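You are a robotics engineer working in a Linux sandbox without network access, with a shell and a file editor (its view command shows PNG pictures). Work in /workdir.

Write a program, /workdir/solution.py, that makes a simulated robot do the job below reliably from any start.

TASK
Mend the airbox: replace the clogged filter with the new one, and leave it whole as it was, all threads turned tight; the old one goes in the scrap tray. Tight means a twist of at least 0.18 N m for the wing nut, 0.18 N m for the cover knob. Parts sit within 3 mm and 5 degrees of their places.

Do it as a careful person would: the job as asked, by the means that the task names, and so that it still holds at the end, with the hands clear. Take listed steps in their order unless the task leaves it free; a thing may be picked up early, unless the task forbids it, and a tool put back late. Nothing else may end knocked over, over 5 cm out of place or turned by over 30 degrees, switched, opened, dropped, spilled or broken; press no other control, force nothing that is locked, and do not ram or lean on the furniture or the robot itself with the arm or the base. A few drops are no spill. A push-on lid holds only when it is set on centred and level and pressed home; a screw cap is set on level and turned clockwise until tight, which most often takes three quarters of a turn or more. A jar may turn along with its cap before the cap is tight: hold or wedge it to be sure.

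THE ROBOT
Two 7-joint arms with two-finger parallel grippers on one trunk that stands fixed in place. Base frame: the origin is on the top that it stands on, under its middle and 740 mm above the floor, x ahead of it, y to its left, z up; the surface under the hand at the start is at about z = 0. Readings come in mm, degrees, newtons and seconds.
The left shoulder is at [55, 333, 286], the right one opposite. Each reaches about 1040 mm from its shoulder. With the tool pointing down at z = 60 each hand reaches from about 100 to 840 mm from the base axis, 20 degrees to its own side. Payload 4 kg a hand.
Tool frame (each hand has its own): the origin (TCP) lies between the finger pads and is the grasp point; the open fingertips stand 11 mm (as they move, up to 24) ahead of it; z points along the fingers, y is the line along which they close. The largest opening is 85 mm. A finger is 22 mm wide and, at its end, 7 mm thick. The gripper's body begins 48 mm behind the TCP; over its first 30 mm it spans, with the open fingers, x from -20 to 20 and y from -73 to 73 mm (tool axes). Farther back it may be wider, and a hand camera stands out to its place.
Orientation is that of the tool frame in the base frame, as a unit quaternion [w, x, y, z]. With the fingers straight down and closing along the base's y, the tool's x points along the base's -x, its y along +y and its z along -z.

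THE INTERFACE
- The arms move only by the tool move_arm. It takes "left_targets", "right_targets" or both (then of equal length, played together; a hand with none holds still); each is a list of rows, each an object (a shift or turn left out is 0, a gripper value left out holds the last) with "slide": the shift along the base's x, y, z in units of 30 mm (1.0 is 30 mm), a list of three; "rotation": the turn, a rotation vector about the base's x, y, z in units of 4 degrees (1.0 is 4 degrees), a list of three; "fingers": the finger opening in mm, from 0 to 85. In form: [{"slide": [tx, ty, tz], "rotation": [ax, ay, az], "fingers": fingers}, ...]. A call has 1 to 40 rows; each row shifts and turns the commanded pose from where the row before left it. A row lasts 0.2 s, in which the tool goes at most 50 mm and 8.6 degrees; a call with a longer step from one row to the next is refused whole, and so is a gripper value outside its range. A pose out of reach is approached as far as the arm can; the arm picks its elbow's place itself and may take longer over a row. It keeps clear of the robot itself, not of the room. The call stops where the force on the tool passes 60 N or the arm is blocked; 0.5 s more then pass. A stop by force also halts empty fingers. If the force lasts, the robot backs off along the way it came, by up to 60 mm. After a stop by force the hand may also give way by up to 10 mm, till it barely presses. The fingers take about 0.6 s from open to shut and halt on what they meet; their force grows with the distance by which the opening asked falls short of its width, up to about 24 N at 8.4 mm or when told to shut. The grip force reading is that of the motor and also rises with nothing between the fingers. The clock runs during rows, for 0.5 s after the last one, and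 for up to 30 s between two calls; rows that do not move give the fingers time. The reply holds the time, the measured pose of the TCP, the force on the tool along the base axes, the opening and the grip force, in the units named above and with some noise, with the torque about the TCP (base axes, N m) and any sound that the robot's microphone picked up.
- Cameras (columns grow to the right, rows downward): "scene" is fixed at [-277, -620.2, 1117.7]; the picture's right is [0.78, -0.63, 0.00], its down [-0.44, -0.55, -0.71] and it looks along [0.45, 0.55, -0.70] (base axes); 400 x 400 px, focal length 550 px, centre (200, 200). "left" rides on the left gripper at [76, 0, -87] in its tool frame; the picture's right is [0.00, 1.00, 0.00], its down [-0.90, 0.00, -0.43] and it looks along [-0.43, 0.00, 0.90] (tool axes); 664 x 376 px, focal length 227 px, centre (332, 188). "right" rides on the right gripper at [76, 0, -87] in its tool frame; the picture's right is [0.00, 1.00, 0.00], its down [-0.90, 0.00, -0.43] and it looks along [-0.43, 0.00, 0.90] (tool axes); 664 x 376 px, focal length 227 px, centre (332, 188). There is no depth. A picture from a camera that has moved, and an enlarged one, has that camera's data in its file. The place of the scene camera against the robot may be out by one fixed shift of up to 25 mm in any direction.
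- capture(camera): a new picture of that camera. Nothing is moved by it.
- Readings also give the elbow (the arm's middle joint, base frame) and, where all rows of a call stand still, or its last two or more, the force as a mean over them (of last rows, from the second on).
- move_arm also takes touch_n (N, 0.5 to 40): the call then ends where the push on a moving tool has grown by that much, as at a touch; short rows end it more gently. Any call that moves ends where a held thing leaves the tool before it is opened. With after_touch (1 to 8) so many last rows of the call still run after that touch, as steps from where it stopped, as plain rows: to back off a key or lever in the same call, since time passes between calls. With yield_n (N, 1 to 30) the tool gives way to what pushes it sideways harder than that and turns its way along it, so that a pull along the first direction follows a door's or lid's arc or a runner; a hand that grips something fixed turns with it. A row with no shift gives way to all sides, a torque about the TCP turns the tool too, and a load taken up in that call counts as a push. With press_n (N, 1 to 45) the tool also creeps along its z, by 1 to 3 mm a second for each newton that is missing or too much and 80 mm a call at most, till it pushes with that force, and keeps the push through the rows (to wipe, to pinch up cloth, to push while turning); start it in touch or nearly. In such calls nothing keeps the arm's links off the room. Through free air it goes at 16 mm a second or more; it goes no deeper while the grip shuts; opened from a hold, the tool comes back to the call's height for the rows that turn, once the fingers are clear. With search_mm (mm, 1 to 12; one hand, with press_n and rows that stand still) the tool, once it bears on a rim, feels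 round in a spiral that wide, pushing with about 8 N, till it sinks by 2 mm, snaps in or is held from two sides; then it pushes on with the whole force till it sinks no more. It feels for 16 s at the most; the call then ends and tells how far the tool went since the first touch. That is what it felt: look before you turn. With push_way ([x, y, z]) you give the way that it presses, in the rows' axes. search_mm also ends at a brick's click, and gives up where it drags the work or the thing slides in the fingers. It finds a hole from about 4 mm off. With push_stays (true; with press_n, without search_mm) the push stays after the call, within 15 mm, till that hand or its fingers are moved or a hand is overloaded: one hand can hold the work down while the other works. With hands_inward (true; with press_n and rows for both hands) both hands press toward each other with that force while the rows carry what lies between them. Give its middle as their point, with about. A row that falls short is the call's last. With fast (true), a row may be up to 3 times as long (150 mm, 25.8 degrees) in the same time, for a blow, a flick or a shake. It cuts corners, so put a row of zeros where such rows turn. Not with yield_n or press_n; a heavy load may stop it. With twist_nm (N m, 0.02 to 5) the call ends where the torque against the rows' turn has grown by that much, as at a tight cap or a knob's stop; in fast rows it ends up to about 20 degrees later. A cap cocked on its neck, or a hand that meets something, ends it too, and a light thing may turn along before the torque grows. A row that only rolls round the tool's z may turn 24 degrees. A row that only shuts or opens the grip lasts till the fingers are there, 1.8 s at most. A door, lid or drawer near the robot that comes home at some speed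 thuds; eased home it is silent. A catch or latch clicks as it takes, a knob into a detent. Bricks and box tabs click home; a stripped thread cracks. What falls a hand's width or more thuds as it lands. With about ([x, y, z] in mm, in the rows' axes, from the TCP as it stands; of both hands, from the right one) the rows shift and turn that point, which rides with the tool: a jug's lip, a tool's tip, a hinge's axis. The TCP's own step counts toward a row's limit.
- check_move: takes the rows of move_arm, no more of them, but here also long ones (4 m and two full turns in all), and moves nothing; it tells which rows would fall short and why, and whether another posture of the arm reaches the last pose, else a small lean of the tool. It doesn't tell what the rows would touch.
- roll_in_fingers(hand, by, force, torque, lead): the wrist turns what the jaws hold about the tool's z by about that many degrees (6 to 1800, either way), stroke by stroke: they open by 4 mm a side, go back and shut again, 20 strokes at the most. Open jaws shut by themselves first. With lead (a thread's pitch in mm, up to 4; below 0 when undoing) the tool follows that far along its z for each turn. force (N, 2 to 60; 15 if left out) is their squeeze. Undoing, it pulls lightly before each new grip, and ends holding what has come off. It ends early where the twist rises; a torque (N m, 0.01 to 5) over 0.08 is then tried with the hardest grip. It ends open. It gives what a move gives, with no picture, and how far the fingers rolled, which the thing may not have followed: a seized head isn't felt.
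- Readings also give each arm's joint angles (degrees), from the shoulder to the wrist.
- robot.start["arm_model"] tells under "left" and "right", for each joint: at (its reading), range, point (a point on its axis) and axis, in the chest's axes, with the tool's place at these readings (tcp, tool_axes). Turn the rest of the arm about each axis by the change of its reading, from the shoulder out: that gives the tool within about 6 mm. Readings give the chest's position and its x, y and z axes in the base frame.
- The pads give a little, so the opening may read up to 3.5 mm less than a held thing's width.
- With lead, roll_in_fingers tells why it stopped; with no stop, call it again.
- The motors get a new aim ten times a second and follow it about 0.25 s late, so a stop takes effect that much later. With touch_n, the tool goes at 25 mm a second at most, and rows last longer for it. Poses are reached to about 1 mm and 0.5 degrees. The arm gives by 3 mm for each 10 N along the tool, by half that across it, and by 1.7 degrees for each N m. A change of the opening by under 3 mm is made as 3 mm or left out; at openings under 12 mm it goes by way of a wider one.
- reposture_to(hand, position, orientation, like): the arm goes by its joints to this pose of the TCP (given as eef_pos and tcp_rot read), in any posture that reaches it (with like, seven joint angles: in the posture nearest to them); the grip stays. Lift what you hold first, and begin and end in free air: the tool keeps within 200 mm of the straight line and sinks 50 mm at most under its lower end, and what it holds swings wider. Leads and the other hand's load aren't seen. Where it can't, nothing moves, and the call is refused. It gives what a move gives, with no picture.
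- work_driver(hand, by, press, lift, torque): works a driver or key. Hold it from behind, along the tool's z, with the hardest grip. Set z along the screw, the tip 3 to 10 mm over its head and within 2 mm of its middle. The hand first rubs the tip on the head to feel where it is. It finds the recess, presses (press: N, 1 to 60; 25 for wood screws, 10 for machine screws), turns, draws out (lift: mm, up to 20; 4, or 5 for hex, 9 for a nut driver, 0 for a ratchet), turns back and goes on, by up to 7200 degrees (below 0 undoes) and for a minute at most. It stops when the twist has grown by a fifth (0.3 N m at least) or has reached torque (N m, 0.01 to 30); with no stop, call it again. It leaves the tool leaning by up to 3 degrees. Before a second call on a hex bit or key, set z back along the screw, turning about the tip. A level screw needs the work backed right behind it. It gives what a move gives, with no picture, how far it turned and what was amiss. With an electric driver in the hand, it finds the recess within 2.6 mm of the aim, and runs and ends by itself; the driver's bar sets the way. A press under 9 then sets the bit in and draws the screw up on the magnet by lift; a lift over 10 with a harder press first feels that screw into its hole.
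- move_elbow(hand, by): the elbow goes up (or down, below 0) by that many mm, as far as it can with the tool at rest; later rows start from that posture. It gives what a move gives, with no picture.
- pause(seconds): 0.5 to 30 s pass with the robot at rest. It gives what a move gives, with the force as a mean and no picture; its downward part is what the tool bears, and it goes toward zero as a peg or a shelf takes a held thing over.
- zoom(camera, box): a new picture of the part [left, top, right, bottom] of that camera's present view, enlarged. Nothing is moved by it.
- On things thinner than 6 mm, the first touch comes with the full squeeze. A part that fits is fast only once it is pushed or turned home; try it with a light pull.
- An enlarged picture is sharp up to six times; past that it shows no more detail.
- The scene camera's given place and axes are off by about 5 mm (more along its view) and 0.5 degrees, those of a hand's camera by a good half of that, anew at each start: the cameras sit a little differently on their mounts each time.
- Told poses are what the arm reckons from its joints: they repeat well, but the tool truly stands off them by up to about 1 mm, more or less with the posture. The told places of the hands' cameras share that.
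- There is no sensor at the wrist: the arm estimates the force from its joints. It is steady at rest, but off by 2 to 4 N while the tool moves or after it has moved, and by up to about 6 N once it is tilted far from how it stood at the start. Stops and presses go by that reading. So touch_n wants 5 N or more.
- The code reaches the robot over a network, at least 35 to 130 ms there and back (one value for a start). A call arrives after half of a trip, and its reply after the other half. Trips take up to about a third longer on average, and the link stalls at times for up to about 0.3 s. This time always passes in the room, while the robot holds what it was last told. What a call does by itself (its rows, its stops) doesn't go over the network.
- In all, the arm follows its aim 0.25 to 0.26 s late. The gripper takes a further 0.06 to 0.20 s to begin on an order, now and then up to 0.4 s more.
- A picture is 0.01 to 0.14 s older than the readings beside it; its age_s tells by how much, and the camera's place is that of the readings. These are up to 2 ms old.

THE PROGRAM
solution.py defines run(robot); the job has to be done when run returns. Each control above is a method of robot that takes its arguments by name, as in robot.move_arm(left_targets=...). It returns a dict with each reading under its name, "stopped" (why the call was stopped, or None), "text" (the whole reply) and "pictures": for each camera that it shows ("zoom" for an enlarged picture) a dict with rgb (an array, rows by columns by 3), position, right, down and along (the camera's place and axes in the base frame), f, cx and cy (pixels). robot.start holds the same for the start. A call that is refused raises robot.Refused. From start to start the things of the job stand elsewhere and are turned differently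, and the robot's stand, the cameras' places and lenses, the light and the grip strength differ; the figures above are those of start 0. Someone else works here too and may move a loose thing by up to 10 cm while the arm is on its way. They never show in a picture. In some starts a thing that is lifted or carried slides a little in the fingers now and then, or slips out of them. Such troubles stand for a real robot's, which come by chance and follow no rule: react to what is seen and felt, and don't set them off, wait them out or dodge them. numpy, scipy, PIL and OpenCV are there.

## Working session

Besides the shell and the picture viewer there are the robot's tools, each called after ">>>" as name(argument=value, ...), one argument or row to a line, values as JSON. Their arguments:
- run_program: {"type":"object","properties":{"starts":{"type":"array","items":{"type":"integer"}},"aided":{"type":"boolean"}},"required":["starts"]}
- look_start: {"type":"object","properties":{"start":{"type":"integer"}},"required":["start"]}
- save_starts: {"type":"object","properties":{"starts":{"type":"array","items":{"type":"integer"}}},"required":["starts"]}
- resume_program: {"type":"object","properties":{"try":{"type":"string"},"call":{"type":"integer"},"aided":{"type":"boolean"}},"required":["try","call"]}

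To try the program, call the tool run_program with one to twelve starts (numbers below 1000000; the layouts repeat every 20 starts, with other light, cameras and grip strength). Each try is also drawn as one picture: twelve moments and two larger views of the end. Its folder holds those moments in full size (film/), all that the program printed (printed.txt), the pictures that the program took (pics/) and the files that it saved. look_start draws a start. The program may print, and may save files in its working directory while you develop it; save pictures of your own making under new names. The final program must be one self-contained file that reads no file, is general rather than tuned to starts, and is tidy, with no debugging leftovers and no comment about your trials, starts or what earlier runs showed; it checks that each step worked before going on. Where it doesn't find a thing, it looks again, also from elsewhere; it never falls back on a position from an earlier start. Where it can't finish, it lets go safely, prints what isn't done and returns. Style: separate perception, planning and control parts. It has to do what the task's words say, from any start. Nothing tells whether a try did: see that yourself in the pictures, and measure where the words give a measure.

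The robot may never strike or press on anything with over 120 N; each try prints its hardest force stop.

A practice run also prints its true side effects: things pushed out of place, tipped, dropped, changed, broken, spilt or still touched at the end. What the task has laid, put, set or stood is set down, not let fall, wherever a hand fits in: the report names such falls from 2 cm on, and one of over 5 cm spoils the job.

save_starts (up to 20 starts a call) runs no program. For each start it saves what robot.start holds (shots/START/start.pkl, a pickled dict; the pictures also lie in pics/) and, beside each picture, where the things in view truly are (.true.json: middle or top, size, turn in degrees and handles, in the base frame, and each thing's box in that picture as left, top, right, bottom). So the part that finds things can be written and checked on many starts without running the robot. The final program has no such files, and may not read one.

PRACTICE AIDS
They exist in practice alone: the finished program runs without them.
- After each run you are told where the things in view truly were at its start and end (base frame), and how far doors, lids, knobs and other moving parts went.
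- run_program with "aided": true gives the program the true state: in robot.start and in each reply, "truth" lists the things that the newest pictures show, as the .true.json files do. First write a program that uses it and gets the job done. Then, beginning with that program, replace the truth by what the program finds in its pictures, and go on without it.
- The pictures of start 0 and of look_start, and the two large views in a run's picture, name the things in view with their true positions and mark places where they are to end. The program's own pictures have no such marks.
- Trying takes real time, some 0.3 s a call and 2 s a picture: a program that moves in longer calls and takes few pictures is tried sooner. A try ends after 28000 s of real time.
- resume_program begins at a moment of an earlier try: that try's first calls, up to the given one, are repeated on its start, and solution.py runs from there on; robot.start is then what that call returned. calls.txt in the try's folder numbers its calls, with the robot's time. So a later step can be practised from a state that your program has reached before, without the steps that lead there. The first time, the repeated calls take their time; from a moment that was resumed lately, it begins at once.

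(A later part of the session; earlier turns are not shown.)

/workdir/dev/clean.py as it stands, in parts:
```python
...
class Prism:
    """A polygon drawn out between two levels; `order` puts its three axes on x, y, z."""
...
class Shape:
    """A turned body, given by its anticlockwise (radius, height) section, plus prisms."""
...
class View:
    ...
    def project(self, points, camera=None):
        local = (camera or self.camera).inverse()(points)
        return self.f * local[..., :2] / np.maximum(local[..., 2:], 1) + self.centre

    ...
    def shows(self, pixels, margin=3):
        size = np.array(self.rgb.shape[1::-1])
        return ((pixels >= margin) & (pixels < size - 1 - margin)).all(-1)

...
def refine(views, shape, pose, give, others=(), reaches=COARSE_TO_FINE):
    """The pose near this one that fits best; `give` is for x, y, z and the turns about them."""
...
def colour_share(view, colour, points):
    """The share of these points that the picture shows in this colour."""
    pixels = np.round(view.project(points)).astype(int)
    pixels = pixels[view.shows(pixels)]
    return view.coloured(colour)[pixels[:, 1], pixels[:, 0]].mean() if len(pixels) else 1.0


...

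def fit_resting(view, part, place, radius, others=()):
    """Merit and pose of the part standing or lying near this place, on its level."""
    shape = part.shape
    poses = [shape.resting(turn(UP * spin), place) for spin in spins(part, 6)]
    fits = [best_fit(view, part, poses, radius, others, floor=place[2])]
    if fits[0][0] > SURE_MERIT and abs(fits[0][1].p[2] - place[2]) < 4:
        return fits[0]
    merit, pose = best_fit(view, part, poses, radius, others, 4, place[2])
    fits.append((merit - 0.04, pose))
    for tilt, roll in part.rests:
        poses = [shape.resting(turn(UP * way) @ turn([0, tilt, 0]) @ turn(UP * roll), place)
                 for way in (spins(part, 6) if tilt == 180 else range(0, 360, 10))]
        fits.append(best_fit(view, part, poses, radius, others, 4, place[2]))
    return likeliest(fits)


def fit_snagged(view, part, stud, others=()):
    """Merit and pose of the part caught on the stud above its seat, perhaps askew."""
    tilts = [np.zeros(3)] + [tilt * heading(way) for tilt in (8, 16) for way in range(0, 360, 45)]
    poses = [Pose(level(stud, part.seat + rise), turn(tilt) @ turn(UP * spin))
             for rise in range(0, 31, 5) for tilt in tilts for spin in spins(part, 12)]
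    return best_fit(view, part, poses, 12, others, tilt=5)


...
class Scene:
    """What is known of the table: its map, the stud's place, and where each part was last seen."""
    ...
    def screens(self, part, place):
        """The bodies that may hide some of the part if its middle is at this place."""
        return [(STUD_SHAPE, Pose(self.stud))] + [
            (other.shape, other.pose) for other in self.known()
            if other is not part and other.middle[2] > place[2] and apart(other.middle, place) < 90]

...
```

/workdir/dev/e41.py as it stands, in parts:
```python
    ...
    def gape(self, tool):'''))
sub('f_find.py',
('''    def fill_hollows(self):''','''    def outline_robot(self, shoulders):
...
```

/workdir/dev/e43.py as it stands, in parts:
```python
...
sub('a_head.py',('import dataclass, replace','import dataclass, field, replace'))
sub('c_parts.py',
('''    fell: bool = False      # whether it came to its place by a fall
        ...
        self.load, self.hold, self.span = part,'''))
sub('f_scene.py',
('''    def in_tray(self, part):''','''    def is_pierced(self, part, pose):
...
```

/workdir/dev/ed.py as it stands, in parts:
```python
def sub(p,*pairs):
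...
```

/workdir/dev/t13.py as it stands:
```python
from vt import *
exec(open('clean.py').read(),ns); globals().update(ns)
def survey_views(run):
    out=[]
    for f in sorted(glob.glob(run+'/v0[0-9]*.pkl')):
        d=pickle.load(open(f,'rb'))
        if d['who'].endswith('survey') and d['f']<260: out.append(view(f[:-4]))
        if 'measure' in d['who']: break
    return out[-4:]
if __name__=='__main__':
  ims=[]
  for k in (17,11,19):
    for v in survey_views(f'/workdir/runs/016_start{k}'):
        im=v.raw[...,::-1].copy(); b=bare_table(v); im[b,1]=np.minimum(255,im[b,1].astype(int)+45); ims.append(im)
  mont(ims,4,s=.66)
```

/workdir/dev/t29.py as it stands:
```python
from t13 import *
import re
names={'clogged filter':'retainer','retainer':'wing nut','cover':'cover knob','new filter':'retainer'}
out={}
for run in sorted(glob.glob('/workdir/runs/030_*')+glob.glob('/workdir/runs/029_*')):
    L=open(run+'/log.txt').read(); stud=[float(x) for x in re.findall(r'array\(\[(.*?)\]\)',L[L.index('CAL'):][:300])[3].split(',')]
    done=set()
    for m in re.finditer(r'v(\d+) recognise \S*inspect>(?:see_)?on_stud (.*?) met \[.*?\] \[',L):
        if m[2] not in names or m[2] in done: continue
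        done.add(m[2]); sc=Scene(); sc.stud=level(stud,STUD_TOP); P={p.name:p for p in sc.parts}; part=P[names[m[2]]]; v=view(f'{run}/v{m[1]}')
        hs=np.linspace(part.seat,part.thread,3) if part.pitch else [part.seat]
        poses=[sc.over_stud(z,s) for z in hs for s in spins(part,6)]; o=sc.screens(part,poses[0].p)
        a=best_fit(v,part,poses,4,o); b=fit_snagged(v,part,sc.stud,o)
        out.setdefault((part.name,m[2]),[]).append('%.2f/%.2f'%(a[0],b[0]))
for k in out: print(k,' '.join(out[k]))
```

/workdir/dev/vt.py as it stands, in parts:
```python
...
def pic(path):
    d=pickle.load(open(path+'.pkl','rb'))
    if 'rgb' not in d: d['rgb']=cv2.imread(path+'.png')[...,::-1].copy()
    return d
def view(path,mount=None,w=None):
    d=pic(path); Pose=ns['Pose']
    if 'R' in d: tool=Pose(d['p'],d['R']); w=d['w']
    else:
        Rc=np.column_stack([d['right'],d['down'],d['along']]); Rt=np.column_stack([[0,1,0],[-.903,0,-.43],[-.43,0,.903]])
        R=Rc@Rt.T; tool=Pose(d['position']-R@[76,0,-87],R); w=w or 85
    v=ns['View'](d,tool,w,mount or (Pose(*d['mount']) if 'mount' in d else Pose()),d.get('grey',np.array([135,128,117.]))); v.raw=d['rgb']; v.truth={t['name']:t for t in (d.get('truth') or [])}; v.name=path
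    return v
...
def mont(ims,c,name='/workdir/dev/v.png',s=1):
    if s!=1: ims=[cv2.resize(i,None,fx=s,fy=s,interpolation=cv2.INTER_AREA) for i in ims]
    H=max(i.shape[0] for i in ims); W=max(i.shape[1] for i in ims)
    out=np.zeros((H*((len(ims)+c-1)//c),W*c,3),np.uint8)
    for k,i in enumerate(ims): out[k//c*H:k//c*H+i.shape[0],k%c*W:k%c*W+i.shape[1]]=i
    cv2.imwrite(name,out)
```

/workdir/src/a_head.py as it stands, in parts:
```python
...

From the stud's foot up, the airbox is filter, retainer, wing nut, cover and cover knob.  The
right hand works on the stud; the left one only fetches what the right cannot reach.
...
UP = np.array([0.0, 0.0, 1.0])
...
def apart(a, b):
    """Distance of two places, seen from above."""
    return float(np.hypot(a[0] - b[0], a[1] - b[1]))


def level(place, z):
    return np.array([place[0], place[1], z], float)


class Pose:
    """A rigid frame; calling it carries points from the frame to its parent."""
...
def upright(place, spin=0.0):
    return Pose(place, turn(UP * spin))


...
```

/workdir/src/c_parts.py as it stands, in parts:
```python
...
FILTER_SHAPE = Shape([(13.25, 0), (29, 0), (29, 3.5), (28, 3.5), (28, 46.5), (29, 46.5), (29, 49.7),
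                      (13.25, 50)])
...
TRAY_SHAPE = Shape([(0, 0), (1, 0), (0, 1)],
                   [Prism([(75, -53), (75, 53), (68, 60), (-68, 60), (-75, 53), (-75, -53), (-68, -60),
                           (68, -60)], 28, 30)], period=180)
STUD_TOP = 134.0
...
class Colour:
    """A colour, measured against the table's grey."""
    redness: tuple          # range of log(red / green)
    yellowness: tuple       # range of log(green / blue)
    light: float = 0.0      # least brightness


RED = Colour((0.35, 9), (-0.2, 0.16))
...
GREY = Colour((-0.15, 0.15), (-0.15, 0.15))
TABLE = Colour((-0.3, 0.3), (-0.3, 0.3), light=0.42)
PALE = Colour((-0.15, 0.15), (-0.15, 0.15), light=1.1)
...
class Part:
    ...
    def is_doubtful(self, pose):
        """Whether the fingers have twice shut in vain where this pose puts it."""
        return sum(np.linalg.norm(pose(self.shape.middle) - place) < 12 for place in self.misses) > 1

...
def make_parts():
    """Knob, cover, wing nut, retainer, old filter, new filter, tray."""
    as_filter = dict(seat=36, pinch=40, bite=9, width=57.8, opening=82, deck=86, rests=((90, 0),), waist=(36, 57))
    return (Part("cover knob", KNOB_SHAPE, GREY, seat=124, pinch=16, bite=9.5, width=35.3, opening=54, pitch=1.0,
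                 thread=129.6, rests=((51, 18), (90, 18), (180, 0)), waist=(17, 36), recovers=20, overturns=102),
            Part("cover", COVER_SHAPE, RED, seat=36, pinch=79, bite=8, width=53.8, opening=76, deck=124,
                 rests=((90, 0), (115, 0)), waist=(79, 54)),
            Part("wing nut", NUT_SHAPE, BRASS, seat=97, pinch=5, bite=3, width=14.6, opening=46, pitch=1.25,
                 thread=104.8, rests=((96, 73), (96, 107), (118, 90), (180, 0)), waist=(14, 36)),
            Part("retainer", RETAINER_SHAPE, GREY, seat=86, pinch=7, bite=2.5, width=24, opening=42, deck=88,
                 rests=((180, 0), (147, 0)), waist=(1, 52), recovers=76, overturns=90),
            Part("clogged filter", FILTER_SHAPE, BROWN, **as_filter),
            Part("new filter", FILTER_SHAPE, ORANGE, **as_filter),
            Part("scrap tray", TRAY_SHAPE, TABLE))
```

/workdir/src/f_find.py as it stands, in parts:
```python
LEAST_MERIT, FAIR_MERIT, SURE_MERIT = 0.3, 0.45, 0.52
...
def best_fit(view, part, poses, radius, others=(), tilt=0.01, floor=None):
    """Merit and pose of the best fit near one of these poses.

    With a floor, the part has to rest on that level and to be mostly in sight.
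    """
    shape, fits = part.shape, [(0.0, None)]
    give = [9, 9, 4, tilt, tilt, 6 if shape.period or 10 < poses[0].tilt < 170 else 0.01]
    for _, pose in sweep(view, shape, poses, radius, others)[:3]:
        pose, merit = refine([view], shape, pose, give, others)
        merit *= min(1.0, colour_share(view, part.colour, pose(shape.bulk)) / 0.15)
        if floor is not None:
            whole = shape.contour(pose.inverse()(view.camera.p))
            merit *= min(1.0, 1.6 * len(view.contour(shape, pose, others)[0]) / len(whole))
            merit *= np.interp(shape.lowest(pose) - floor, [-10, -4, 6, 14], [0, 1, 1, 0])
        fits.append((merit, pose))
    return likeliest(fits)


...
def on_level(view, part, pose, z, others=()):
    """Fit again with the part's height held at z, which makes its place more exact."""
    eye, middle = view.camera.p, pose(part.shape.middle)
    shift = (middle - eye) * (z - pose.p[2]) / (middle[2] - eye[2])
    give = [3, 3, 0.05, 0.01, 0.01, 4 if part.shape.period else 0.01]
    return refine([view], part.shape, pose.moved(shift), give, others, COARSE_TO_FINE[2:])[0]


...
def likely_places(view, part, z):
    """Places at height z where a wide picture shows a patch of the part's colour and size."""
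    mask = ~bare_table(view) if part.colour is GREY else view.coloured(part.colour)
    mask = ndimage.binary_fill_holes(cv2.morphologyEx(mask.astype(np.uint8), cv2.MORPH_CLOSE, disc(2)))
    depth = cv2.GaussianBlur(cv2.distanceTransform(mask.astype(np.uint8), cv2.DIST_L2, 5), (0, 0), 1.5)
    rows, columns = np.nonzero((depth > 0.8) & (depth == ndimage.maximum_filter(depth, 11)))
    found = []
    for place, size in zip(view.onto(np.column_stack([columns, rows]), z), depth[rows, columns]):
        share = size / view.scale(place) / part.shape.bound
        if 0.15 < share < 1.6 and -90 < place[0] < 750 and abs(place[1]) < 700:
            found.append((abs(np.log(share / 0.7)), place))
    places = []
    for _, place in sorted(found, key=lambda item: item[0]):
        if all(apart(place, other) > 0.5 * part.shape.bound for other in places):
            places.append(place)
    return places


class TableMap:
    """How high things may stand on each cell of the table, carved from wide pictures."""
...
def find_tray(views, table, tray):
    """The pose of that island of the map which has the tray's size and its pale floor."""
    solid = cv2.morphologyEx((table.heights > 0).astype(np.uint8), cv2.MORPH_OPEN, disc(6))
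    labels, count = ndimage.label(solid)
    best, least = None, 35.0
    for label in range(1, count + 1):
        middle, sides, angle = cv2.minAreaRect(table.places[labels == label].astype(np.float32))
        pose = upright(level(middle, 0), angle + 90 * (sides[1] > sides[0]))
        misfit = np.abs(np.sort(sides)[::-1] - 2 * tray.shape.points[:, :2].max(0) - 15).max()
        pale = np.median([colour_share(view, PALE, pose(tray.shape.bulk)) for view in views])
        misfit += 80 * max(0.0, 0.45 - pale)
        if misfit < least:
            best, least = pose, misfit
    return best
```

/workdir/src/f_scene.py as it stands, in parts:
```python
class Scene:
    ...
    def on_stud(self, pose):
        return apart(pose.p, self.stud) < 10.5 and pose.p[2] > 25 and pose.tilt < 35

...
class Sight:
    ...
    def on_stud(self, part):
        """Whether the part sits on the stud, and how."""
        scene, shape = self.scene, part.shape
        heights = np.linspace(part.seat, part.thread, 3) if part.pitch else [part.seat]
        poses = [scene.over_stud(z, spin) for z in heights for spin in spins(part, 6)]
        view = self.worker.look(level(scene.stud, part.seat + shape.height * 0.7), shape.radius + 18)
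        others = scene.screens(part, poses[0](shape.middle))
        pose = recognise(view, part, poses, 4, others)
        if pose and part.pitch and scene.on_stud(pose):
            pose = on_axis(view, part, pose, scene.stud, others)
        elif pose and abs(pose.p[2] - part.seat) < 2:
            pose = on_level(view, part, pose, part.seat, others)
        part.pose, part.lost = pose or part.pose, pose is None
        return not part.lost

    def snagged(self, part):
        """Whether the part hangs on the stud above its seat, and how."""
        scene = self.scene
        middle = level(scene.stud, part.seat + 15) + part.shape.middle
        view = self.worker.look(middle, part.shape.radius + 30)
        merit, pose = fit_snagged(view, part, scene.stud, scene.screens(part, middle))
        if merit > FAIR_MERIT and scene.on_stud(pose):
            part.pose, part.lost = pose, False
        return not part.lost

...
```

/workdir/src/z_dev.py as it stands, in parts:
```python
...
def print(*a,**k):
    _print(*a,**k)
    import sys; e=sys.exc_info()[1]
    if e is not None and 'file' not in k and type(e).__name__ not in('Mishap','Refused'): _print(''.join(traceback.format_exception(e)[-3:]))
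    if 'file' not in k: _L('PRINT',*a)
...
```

```bash
cd /workdir/dev; cat > t30.py <<'E'
from t13 import *
import re
def med(v,part,pose):
    px=np.round(v.project(pose(part.shape.bulk))).astype(int); px=px[v.shows(px)]
    r,g,b=np.log((v.rgb[px[:,1],px[:,0]]+4)/(v.grey+4)).T
    return [np.median(r-g),np.median(g-b),np.exp(np.median(g)),colour_share(v,part.colour,pose(part.shape.bulk))]
out={}
for run in sorted(glob.glob('/workdir/runs/030_*')+glob.glob('/workdir/runs/029_*')):
    L=open(run+'/log.txt').read(); stud=[float(x) for x in re.findall(r'array\(\[(.*?)\]\)',L[L.index('CAL'):][:300])[3].split(',')]
    sc=Scene(); sc.stud=level(stud,STUD_TOP); part=sc.retainer; done=set()
    for m in re.finditer(r'v(\d+) recognise \S*inspect>(?:see_)?on_stud (\w+ filter) met \[.*?\] \[',L):
        if m[2] in done: continue
        done.add(m[2]); v=view(f'{run}/v{m[1]}'); me,pose=fit_snagged(v,part,sc.stud,sc.screens(part,sc.stud))
        out.setdefault(m[2],[]).append(med(v,part,pose)+[pose.p[2],pose.tilt])
    for m in re.finditer(r'v(\d+) (recognise|fit_resting) (\S*) (retainer|cover knob) met (\[.*?\]|[\d.]+) \[',L):
        if m[2]=='fit_resting' and float(m[5])<.45 or m[4]=='cover knob' and int(m[1])%4: continue
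        r=pickle.load(open(f'{run}/r{m[1]}.pkl','rb'))['pose']
        if r is None: continue
        pose=Pose(*r); out.setdefault(m[4]+(' false' if pose.tilt>170 and pose.p[2]>80 else ''),[]).append(med(view(f'{run}/v{m[1]}'),sc.retainer if m[4]=='retainer' else sc.knob,pose)+[pose.p[2],pose.tilt])
np.set_printoptions(precision=2,suppress=True,linewidth=200)
for k,a in out.items():
    print(k,len(a)); print(np.percentile(a,[0,2,50,98,100],axis=0).T[:4 if 'filter' not in k else 6].tolist().__repr__().replace(' ','') if 0 else ' '.join(str(x) for x in np.percentile(a,[0,2,50,98,100],axis=0).T))
E
python3 t30.py
```

```text
clogged filter 23
[0.12 0.12 0.14 0.15 0.15] [0.06 0.06 0.09 0.1  0.1 ] [0.43 0.43 0.5  0.56 0.56] [0.43 0.44 0.57 0.73 0.76] [ 95.04  95.99 100.6  101.01 101.03] [0.07 0.08 0.34 7.74 9.75]
new filter 23
[0.46 0.48 0.53 0.58 0.6 ] [0.17 0.18 0.23 0.25 0.25] [0.48 0.48 0.54 0.63 0.64] [0.14 0.16 0.28 0.36 0.37] [ 99.97 100.   100.83 101.45 101.52] [0.06 0.13 0.81 2.21 2.46]
cover knob 182
[-0.03 -0.03 -0.    0.12  0.14] [-0.06 -0.06 -0.02  0.04  0.05] [0.14 0.19 0.46 0.67 0.75] [0.56 0.64 0.92 1.   1.  ] [ -0.     0.   126.68 143.82 145.29] [ 0.    0.    0.    0.62 89.49]
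retainer 204
[-0.08 -0.05 -0.02  0.06  0.11] [-0.1  -0.09 -0.03  0.06  0.09] [0.37 0.43 1.07 1.78 2.11] [0.55 0.7  0.99 1.   1.  ] [ -0.38  -0.    30.36 144.68 145.  ] [  0.     0.     0.   151.71 179.56]
retainer false 5
[0.12 0.12 0.12 0.13 0.13] [0.09 0.09 0.09 0.09 0.09] [0.55 0.55 0.62 0.67 0.67] [0.69 0.69 0.73 0.74 0.74] [101.06 101.06 101.17 101.39 101.41] [179.56 179.56 179.61 179.75 179.76]
```

```bash
cd /workdir/dev; cat > e44.py <<'E'
from ed import sub
sub('c_parts.py',
('''    light: float = 0.0      # least brightness
''','''    light: float = 0.0      # least brightness
    share: float = 0.15     # how much of a part of this colour has to show it
'''),
('''TABLE = Colour''','''STEEL = Colour((-0.15, 0.09), (-0.15, 0.15), share=0.55)
TABLE = Colour'''),
('RETAINER_SHAPE, GREY,','RETAINER_SHAPE, STEEL,'))
sub('e_fit.py',('e(shape.bulk)) / 0.15)','e(shape.bulk)) / part.colour.share)')) if 'pose(shape.bulk)) / 0.15' in open('../src/e_fit.py').read() else sub('f_find.py',('e(shape.bulk)) / 0.15)','e(shape.bulk)) / part.colour.share)'))
sub('f_find.py',('if part.colour is GREY else','if part.colour in (GREY, STEEL) else'))
sub('f_scene.py',('if merit > FAIR_MERIT and scene.on_stud(pose):','if merit > FAIR_MERIT and scene.on_stud(pose) and not part.is_doubtful(pose):'))
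E
python3 e44.py && ./build.sh dev zz_chaos.txt && (python3 t29.py | tail -2 & python3 t30.py | grep -A1 "^retainer"; wait)
```

```text
2094 /workdir/dev/clean.py
retainer 204
[-0.08 -0.05 -0.02  0.06  0.11] [-0.1  -0.09 -0.03  0.06  0.09] [0.37 0.43 1.07 1.78 2.11] [0.43 0.58 0.98 1.   1.  ] [ -0.38  -0.    30.36 144.68 145.  ] [  0.     0.     0.   151.71 179.56]
retainer false 5
[0.12 0.12 0.12 0.13 0.13] [0.09 0.09 0.09 0.09 0.09] [0.55 0.55 0.62 0.67 0.67] [0.41 0.41 0.41 0.42 0.42] [101.06 101.06 101.17 101.39 101.41] [179.56 179.56 179.61 179.75 179.76]
('retainer', 'clogged filter') 0.16/0.26 0.20/0.36 0.22/0.36 0.18/0.31 0.20/0.26 0.15/0.25 0.18/0.33 0.18/0.33 0.17/0.31 0.16/0.23 0.22/0.39 0.19/0.34 0.16/0.24 0.17/0.31 0.18/0.29 0.31/0.39 0.23/0.34 0.17/0.28 0.21/0.40 0.22/0.34 0.20/0.31 0.20/0.26 0.18/0.26
('retainer', 'new filter') 0.10/0.18 0.15/0.27 0.19/0.32 0.15/0.26 0.04/0.05 0.11/0.20 0.05/0.08 0.16/0.23 0.14/0.24 0.09/0.16 0.15/0.28 0.13/0.22 0.13/0.20 0.12/0.21 0.13/0.22 0.14/0.27 0.08/0.12 0.07/0.15 0.18/0.29 0.08/0.12 0.14/0.28 0.12/0.20 0.08/0.15
```

```bash
cd /workdir/dev; cat > t31.py <<'E'
from t13 import *
import re
V=[]
for run in sorted(glob.glob('/workdir/runs/030_*')+glob.glob('/workdir/runs/029_*')):
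    L=open(run+'/log.txt').read(); m=re.search(r'v(\d+) recognise \S* scrap tray met',L)
    if not m: continue
    s=int(run.split('start')[1])%20; d=json.load(open(glob.glob(f'/workdir/shots/{s}/pics/*scene.true.json')[0])) if (json:=__import__('json')) else 0
    t=[x for x in (d if isinstance(d,list) else d['things']) if x['name']=='scrap tray'][0]; c=t.get('centre') or t.get('top')
    v=view(f'{run}/v{m[1]}'); V.append((v,upright((c[0],c[1],0),t['yaw']),[(FILTER_SHAPE,Pose(v.tool.p+v.tool.axis*10-UP*45))]))
for a,b,c,lo,hi in [(75,60,7,28,30),(74,59,7,28,30),(73,58,7,28,30),(72,57,6,28,30),(74,59,7,29.3,30),(73,58,7,29.3,30),(75,60,7,29.3,30),(72,57,6,29.3,30)]:
    sh=Shape([(0,0),(1,0),(0,1)],[Prism([(a,c-b),(a,b-c),(a-c,b),(c-a,b),(-a,b-c),(-a,c-b),(c-a,-b),(a-c,-b)],lo,hi)],period=180)
    r=[refine([v],sh,p,[9,9,1,.01,.01,6],o) for v,p,o in V]
    print(a,b,lo,np.percentile([x[1] for x in r],[0,10,50]).round(2),'err',np.percentile([apart(x[0].p,q[1].p) for x,q in zip(r,V)],[50,100]).round(1),'z',np.median([x[0].p[2] for x in r]).round(1))
E
python3 t31.py
```

```text
75 60 28 [0.33 0.37 0.48] err [0.7 1.6] z -0.7
74 59 28 [0.15 0.29 0.52] err [0.9 1.4] z 0.2
73 58 28 [0.38 0.43 0.54] err [0.8 1.7] z 0.2
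72 57 28 [0.51 0.52 0.57] err [1.  1.8] z -0.2
74 59 29.3 [0.27 0.32 0.49] err [1.  1.7] z -1.2
73 58 29.3 [0.38 0.43 0.53] err [0.7 1.4] z -1.7
75 60 29.3 [0.28 0.35 0.52] err [0.8 1.3] z -0.5
72 57 29.3 [0.44 0.48 0.55] err [1.1 2. ] z 0.2
```

```bash
cd /workdir/dev; cat > e45.py <<'E'
from ed import sub
sub('c_parts.py',('''[Prism([(75, -53), (75, 53), (68, 60), (-68, 60), (-75, 53), (-75, -53), (-68, -60),
                           (68, -60)], 28, 30)]''','''[Prism([(72, -51), (72, 51), (66, 57), (-66, 57), (-72, 51), (-72, -51), (-66, -57),
                           (66, -57)], 28, 30)]'''))
sub('f_find.py',('.max(0) - 15).max()','.max(0) - 21).max()'))
sub('f_scene.py',('''            pose = on_level(view, part, pose, part.seat, others)
        part.pose, part.lost = pose or''','''            pose = on_level(view, part, pose, part.seat, others)
        elif pose and abs(pose.p[2] - part.seat) > 8:
            pose = None
        part.pose, part.lost = pose or'''))
E
python3 e45.py && ./build.sh dev zz_chaos.txt && python3 unused.py | head -2; python3 - <<'E'
from t13 import *
import json
bad=0
for run in sorted(glob.glob('/workdir/runs/030_*')+glob.glob('/workdir/runs/029_*')):
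    s=int(run.split('start')[1])%20; d=json.load(open(glob.glob(f'/workdir/shots/{s}/pics/*scene.true.json')[0]))
    t=[x for x in (d if isinstance(d,list) else d['things']) if x['name']=='scrap tray'][0]; c=t.get('centre') or t.get('top')
    V=survey_views(run); p=find_tray(V,TableMap(V),Scene().tray); print(p and round(apart(p.p,c)),end=' ')
E
```

```text
2096 /workdir/dev/clean.py
unused []
undefined []
6 2 6 6 6 7 8 6 10 0 5 11 6 2 2 2 8 6 3 5 5 2 5 5 
```

>>> run_program(
  starts=[77,71,72,73,74,75,76,78,86,97],
  aided=true,
)

```text
start 77: the program ran to its end; ended at 1074 s after 606 calls; force stops 0; side effects: none; picture: runs/031_start77/film.png
truly, at the start (base frame, mm): new filter middle [491.0, 378.0, 25.0], turned -119.0 degrees; airbox cover middle [283.0, 212.0, 80.0], turned -135.0 degrees; cover knob middle [283.0, 212.0, 136.0], turned -135.0 degrees; leaflet middle [496.0, 39.0, 133.0], turned -151.0 degrees; scrap tray middle [99.0, -141.0, 15.0], turned -135.0 degrees
truly, at the end (base frame, mm): new filter middle [491.0, 378.0, 25.0], turned -119.0 degrees; filter retainer middle [240.0, 69.0, 6.0], turned -165.0 degrees; airbox cover middle [220.0, -51.0, 44.0], turned -135.0 degrees; wing nut middle [466.0, 157.0, 7.0], turned 24.0 degrees; cover knob middle [147.0, 82.0, 12.0], turned -169.0 degrees; clogged filter middle [380.0, 149.0, 25.0], turned -44.0 degrees; scrap tray top [99.0, -141.0, 4.0], turned -135.0 degrees; oil bottle middle [240.0, -424.0, 102.0], turned -125.0 degrees
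take off the cover knob: chaos
take off the wing nut: it slipped out of the fingers
put the clogged filter in the scrap tray: it slipped out of the fingers
put the clogged filter in the scrap tray: it is nowhere to be seen
put the clogged filter in the scrap tray: the arm cannot bring it to the tray
put the clogged filter in the scrap tray: the arm cannot bring it to the tray
put the clogged filter in the scrap tray: the arm cannot bring it to the tray
put the clogged filter in the scrap tray: the arm cannot bring it to the tray
Not done: put the clogged filter in the scrap tray; put on the new filter; put on the retainer; put on the wing nut; put on the cover; put on the cover knob; see that the clogged filter is still in the tray

start 71: the program ran to its end; ended at 424 s after 225 calls; force stops 0; side effects: none; picture: runs/031_start71/film.png
truly, at the start (base frame, mm): new filter middle [234.0, 430.0, 25.0], turned 173.0 degrees; airbox cover middle [250.0, 150.0, 80.0], turned -90.0 degrees; cover knob middle [250.0, 150.0, 136.0], turned -90.0 degrees; scrap tray top [370.0, -230.0, 4.0], turned -90.0 degrees; ball bearing middle [290.0, -90.0, 7.0], turned -85.0 degrees; leaflet middle [511.0, 365.0, 133.0], turned -93.0 degrees; scrap tray middle [370.0, -230.0, 15.0], turned -90.0 degrees
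truly, at the end (base frame, mm): new filter middle [234.0, 430.0, 25.0], turned 173.0 degrees; airbox cover middle [250.0, 150.0, 80.0], turned -90.0 degrees; cover knob middle [250.0, 150.0, 136.0], turned -90.0 degrees; scrap tray top [370.0, -230.0, 4.0], turned -90.0 degrees; scrap tray middle [370.0, -230.0, 15.0], turned -90.0 degrees; leaflet middle [511.0, 365.0, 133.0], turned -93.0 degrees
measure the airbox: the cover and its knob were not seen clearly
measure the airbox: the cover and its knob were not seen clearly
measure the airbox: the cover and its knob were not seen clearly
measure the airbox: the cover and its knob were not seen clearly
measure the airbox: the cover and its knob were not seen clearly
measure the airbox: the cover and its knob were not seen clearly
Not done: measure the airbox; take off the cover knob; take off the cover; take off the wing nut; take off the retainer; put the clogged filter in the scrap tray; put on the new filter; put on the retainer; put on the wing nut; put on the cover; put on the cover knob; see that the clogged filter is still in the tray

start 72: the program ran to its end; ended at 1107 s after 667 calls; force stops 0; side effects: none; picture: runs/031_start72/film.png
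truly, at the start (base frame, mm): new filter middle [366.0, 311.0, 25.0], turned 56.0 degrees; airbox cover middle [250.0, 150.0, 80.0], turned -90.0 degrees; cover knob middle [250.0, 150.0, 136.0], turned -90.0 degrees; scrap tray top [370.0, -230.0, 4.0], turned -90.0 degrees; ball bearing middle [290.0, -90.0, 7.0], turned -85.0 degrees; leaflet middle [602.0, 161.0, 133.0], turned -97.0 degrees; scrap tray middle [370.0, -230.0, 15.0], turned -90.0 degrees
truly, at the end (base frame, mm): new filter middle [250.0, 150.0, 61.0], turned 109.0 degrees; airbox cover middle [250.0, 151.0, 80.0], turned -90.0 degrees; cover knob middle [250.0, 150.0, 136.0], turned -131.0 degrees; clogged filter middle [371.0, -228.0, 29.0], turned -165.0 degrees; scrap tray top [370.0, -230.0, 4.0], turned -90.0 degrees; scrap tray middle [370.0, -230.0, 15.0], turned -90.0 degrees
put on the retainer: it slipped out of the fingers
The wing nut holds 0.69 N m.
The cover knob holds 0.84 N m.
The airbox is mended.

start 73: the program ran to its end; ended at 1739 s after 906 calls; force stops 0; side effects: none; picture: runs/031_start73/film.png
truly, at the start (base frame, mm): new filter middle [357.0, 177.0, 25.0], turned -155.0 degrees; airbox cover middle [250.0, 150.0, 80.0], turned -90.0 degrees; cover knob middle [250.0, 150.0, 136.0], turned -90.0 degrees; scrap tray top [370.0, -230.0, 4.0], turned -90.0 degrees; leaflet middle [586.0, 350.0, 133.0], turned -111.0 degrees; ball bearing middle [290.0, -90.0, 7.0], turned -85.0 degrees; scrap tray middle [370.0, -230.0, 15.0], turned -90.0 degrees
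truly, at the end (base frame, mm): new filter middle [250.0, 150.0, 61.0], turned -146.0 degrees; airbox cover middle [250.0, 150.0, 80.0], turned -89.0 degrees; wing nut middle [250.0, 150.0, 107.0], turned -23.0 degrees; cover knob middle [250.0, 150.0, 136.0], turned -91.0 degrees; clogged filter middle [370.0, -227.0, 29.0], turned -165.0 degrees; scrap tray top [370.0, -230.0, 4.0], turned -90.0 degrees; scrap tray middle [370.0, -230.0, 15.0], turned -90.0 degrees
take off the wing nut: it slipped out of the fingers
put on the wing nut: it slipped out of the fingers
put on the wing nut: the hand met something on its way down
put on the wing nut: it is not to be seen in the fingers
clearing the left hand: it is not to be seen in the fingers
put on the wing nut: it slipped out of the fingers
put on the wing nut: it slipped out of the fingers
The wing nut holds 0.89 N m.
The cover knob holds 0.84 N m.
The airbox is mended.

start 74: the program ran to its end; ended at 1163 s after 705 calls; force stops 0; side effects: none; picture: runs/031_start74/film.png
truly, at the start (base frame, mm): new filter middle [348.0, 331.0, 25.0], turned -61.0 degrees; airbox cover middle [200.0, 0.0, 80.0], turned -90.0 degrees; cover knob middle [200.0, 0.0, 136.0], turned -90.0 degrees; scrap tray top [320.0, -380.0, 4.0], turned -90.0 degrees; leaflet middle [553.0, 184.0, 133.0], turned -101.0 degrees; ball bearing middle [240.0, -240.0, 7.0], turned -85.0 degrees; scrap tray middle [320.0, -380.0, 15.0], turned -90.0 degrees; oil bottle middle [620.0, -480.0, 102.0], turned -80.0 degrees
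truly, at the end (base frame, mm): new filter middle [200.0, 0.0, 61.0], turned -10.0 degrees; airbox cover middle [200.0, 0.0, 80.0], turned -90.0 degrees; cover knob middle [200.0, 0.0, 136.0], turned -128.0 degrees; clogged filter middle [321.0, -379.0, 29.0], turned 148.0 degrees; scrap tray top [320.0, -380.0, 4.0], turned -90.0 degrees; scrap tray middle [320.0, -380.0, 15.0], turned -90.0 degrees; ball bearing middle [240.0, -240.0, 7.0], turned -85.0 degrees; oil bottle middle [620.0, -480.0, 102.0], turned -80.0 degrees
put the clogged filter in the scrap tray: it slipped out of the fingers
The wing nut holds 0.56 N m.
The cover knob holds 0.47 N m.
The airbox is mended.

start 75: the program ran to its end; ended at 1182 s after 724 calls; force stops 0; side effects: none; picture: runs/031_start75/film.png
truly, at the start (base frame, mm): new filter middle [449.0, 490.0, 25.0], turned -116.0 degrees; airbox cover middle [200.0, 50.0, 80.0], turned -90.0 degrees; cover knob middle [200.0, 50.0, 136.0], turned -90.0 degrees; scrap tray top [320.0, -330.0, 4.0], turned -90.0 degrees; leaflet middle [555.0, 186.0, 133.0], turned -79.0 degrees; ball bearing middle [240.0, -190.0, 7.0], turned -85.0 degrees; scrap tray middle [320.0, -330.0, 15.0], turned -90.0 degrees
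truly, at the end (base frame, mm): new filter middle [201.0, 50.0, 61.0], turned -29.0 degrees; airbox cover middle [200.0, 50.0, 80.0], turned -90.0 degrees; wing nut middle [200.0, 50.0, 107.0], turned 120.0 degrees; cover knob middle [200.0, 50.0, 136.0], turned -39.0 degrees; clogged filter middle [321.0, -331.0, 29.0], turned 75.0 degrees; scrap tray top [320.0, -330.0, 4.0], turned -90.0 degrees; scrap tray middle [320.0, -330.0, 15.0], turned -90.0 degrees; oil bottle middle [620.0, -430.0, 102.0], turned -80.0 degrees
put on the new filter: it slipped out of the fingers
put on the new filter: it slipped out of the fingers
put on the wing nut: it slipped out of the fingers
The wing nut holds 0.73 N m.
put on the cover knob: it slipped out of the fingers
The cover knob holds 0.53 N m.
The airbox is mended.

start 76: the program ran to its end; ended at 699 s after 384 calls; force stops 0; side effects: none; picture: runs/031_start76/film.png
truly, at the start (base frame, mm): new filter middle [217.0, 344.0, 25.0], turned -107.0 degrees; airbox cover middle [150.0, 0.0, 80.0], turned -90.0 degrees; cover knob middle [150.0, 0.0, 136.0], turned -90.0 degrees; scrap tray top [270.0, -380.0, 4.0], turned -90.0 degrees; leaflet middle [491.0, 55.0, 133.0], turned -73.0 degrees; ball bearing middle [190.0, -240.0, 7.0], turned -85.0 degrees
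truly, at the end (base frame, mm): new filter middle [217.0, 344.0, 25.0], turned -107.0 degrees; filter retainer middle [270.0, 121.0, 6.0], turned -1.0 degrees; airbox cover middle [300.0, -110.0, 44.0], turned -120.0 degrees; wing nut middle [268.0, 64.0, 10.0], turned -57.0 degrees; cover knob middle [301.0, 10.0, 12.0], turned -118.0 degrees; clogged filter middle [150.0, 0.0, 61.0], turned -94.0 degrees; scrap tray top [270.0, -380.0, 4.0], turned -90.0 degrees; oil bottle middle [570.0, -480.0, 102.0], turned -80.0 degrees; scrap tray middle [270.0, -380.0, 15.0], turned -90.0 degrees
take off the retainer: it slipped out of the fingers
take off the retainer: it slipped out of the fingers
take off the retainer: the hand met something on its way down
take off the retainer: the hand met something on its way down
take off the retainer: the hand met something on its way down
take off the retainer: it slipped out of the fingers
Not done: take off the retainer; put the clogged filter in the scrap tray; put on the new filter; put on the retainer; put on the wing nut; put on the cover; put on the cover knob; see that the clogged filter is still in the tray

start 78: the program ran to its end; ended at 1174 s after 731 calls; force stops 0; side effects: none; picture: runs/031_start78/film.png
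truly, at the start (base frame, mm): new filter middle [203.0, 335.0, 25.0], turned -1.0 degrees; airbox cover middle [150.0, 50.0, 80.0], turned -90.0 degrees; cover knob middle [150.0, 50.0, 136.0], turned -90.0 degrees; scrap tray top [270.0, -330.0, 4.0], turned -90.0 degrees; leaflet middle [489.0, 15.0, 133.0], turned -82.0 degrees; ball bearing middle [190.0, -190.0, 7.0], turned -85.0 degrees; scrap tray middle [270.0, -330.0, 15.0], turned -90.0 degrees
truly, at the end (base frame, mm): new filter middle [150.0, 50.0, 61.0], turned 31.0 degrees; airbox cover middle [150.0, 51.0, 80.0], turned -95.0 degrees; cover knob middle [150.0, 50.0, 136.0], turned -80.0 degrees; clogged filter middle [272.0, -330.0, 29.0], turned 120.0 degrees; scrap tray top [270.0, -330.0, 4.0], turned -90.0 degrees; oil bottle middle [570.0, -430.0, 102.0], turned -80.0 degrees; scrap tray middle [270.0, -330.0, 15.0], turned -90.0 degrees
take off the cover: it slipped out of the fingers
take off the cover: it slipped out of the fingers
take off the retainer: it slipped out of the fingers
put on the retainer: it slipped out of the fingers
put on the wing nut: it slipped out of the fingers
The wing nut holds 0.40 N m.
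The cover knob holds 0.71 N m.
The airbox is mended.

start 86: the program ran to its end; ended at 1112 s after 673 calls; force stops 0; side effects: none; picture: runs/031_start86/film.png
truly, at the start (base frame, mm): new filter middle [362.0, 444.0, 25.0], turned 11.0 degrees; airbox cover middle [283.0, 212.0, 80.0], turned -135.0 degrees; cover knob middle [283.0, 212.0, 136.0], turned -135.0 degrees; scrap tray top [99.0, -141.0, 4.0], turned -135.0 degrees; leaflet middle [592.0, 156.0, 133.0], turned -147.0 degrees; ball bearing middle [141.0, 14.0, 7.0], turned -130.0 degrees
truly, at the end (base frame, mm): new filter middle [283.0, 212.0, 61.0], turned 19.0 degrees; filter retainer middle [283.0, 213.0, 92.0], turned -135.0 degrees; airbox cover middle [283.0, 213.0, 80.0], turned -135.0 degrees; wing nut middle [283.0, 212.0, 107.0], turned -43.0 degrees; cover knob middle [283.0, 212.0, 136.0], turned -155.0 degrees; clogged filter middle [100.0, -140.0, 29.0], turned 135.0 degrees; scrap tray top [99.0, -141.0, 4.0], turned -135.0 degrees; oil bottle middle [240.0, -424.0, 102.0], turned -125.0 degrees
take off the wing nut: it slipped out of the fingers
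The wing nut holds 0.80 N m.
The cover knob holds 0.53 N m.
The airbox is mended.

start 97: the program ran to its end; ended at 1175 s after 693 calls; force stops 0; side effects: none; picture: runs/031_start97/film.png
truly, at the start (base frame, mm): new filter middle [491.0, 378.0, 25.0], turned -119.0 degrees; airbox cover middle [283.0, 212.0, 80.0], turned -135.0 degrees; cover knob middle [283.0, 212.0, 136.0], turned -135.0 degrees; scrap tray top [99.0, -141.0, 4.0], turned -135.0 degrees; leaflet middle [496.0, 39.0, 133.0], turned -151.0 degrees; ball bearing middle [141.0, 14.0, 7.0], turned -130.0 degrees
truly, at the end (base frame, mm): new filter middle [283.0, 212.0, 61.0], turned 42.0 degrees; airbox cover middle [283.0, 212.0, 80.0], turned -139.0 degrees; cover knob middle [283.0, 212.0, 136.0], turned -150.0 degrees; clogged filter middle [102.0, -144.0, 29.0], turned 49.0 degrees; scrap tray top [99.0, -141.0, 4.0], turned -135.0 degrees; oil bottle middle [240.0, -424.0, 102.0], turned -125.0 degrees
put on the new filter: the left arm did not get where it was sent
put on the wing nut: it slipped out of the fingers
The wing nut holds 0.73 N m.
The cover knob holds 0.60 N m.
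The airbox is mended.
```

```bash
cd /workdir/dev; grep "calibrate\|CAL\|spot" ../runs/031_start71/log.txt | head -16 | cut -c1-170; python3 - <<'E'
from t13 import *
r='/workdir/runs/031_start71/'
ids=[f[:-4] for f in sorted(glob.glob(r+'v0[01]*.pkl')) if pic(f[:-4])['who'].endswith('measure')][:6]
mont([pic(i)['rgb'][::-1,::-1,::-1] for i in ids],3,s=.6)
E
```

```text
   v002 recognise survey>spot cover met [0.47] [250.76 148.09  38.95] tilt 0.0 spin -0 col 0.77 T [250.0, 150.0, 80.0] [36.0, 124.0] -90.0 0 0.2s
   v003 recognise survey>spot new filter met [0.54] [234.41 428.05  -0.33] tilt 0.0 spin -0 col 0.89 T [234.0, 430.0, 25.0] [0.0, 50.0] 173.0 0 0.1s
   v007 recognise measure>calibrate>calibrate cover met [0.55] [254.69 150.82  27.27] tilt 0.0 spin 0 col 0.78 T [250.0, 150.0, 80.0] [36.0, 124.0] -90.0 0 0.2s
   v008 recognise measure>calibrate>calibrate cover met [0.6] [253.3  147.34  27.78] tilt 0.0 spin 0 col 0.70 T [250.0, 150.0, 80.0] [36.0, 124.0] -90.0 0 0.1s
   v009 recognise measure>calibrate>calibrate cover met [0.57] [246.8  146.44  27.63] tilt 0.0 spin -0 col 0.72 T [250.0, 150.0, 80.0] [36.0, 124.0] -90.0 0 0.1s
   v010 recognise measure>calibrate>calibrate cover met [0.31] [247.21 154.25  33.  ] tilt 0.0 spin -0 col 0.65 T [250.0, 150.0, 80.0] [36.0, 124.0] -90.0 0 0.2s
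   v011 recognise measure>calibrate>calibrate cover met [0.63] [250.01 155.35  27.4 ] tilt 0.0 spin 0 col 0.79 T [250.0, 150.0, 80.0] [36.0, 124.0] -90.0 0 0.1s
   v012 recognise measure>calibrate>calibrate cover met [0.3] NONE T [250.0, 150.0, 80.0] [36.0, 124.0] -90.0 0 0.2s
CAL None
   v014 recognise measure>survey>spot cover met [0.43] [250.63 147.4   37.93] tilt 0.0 spin -0 col 0.80 T [250.0, 150.0, 80.0] [36.0, 124.0] -90.0 0 0.1s
   v018 recognise measure>calibrate>calibrate cover met [0.55] [254.19 150.4   27.1 ] tilt 0.0 spin 0 col 0.77 T [250.0, 150.0, 80.0] [36.0, 124.0] -90.0 0 0.1s
   v019 recognise measure>calibrate>calibrate cover met [0.38] [252.49 147.25  30.29] tilt 0.0 spin 0 col 0.69 T [250.0, 150.0, 80.0] [36.0, 124.0] -90.0 0 0.1s
   v020 recognise measure>calibrate>calibrate cover met [0.27] NONE T [250.0, 150.0, 80.0] [36.0, 124.0] -90.0 0 0.1s
CAL None
   v025 recognise measure>survey>spot cover met [0.49] [250.56 148.03  38.01] tilt 0.0 spin -0 col 0.69 T [250.0, 150.0, 80.0] [36.0, 124.0] -90.0 0 0.1s
   v029 recognise measure>calibrate>calibrate cover met [0.56] [254.55 150.61  27.51] tilt 0.0 spin 0 col 0.77 T [250.0, 150.0, 80.0] [36.0, 124.0] -90.0 0 0.1s
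```

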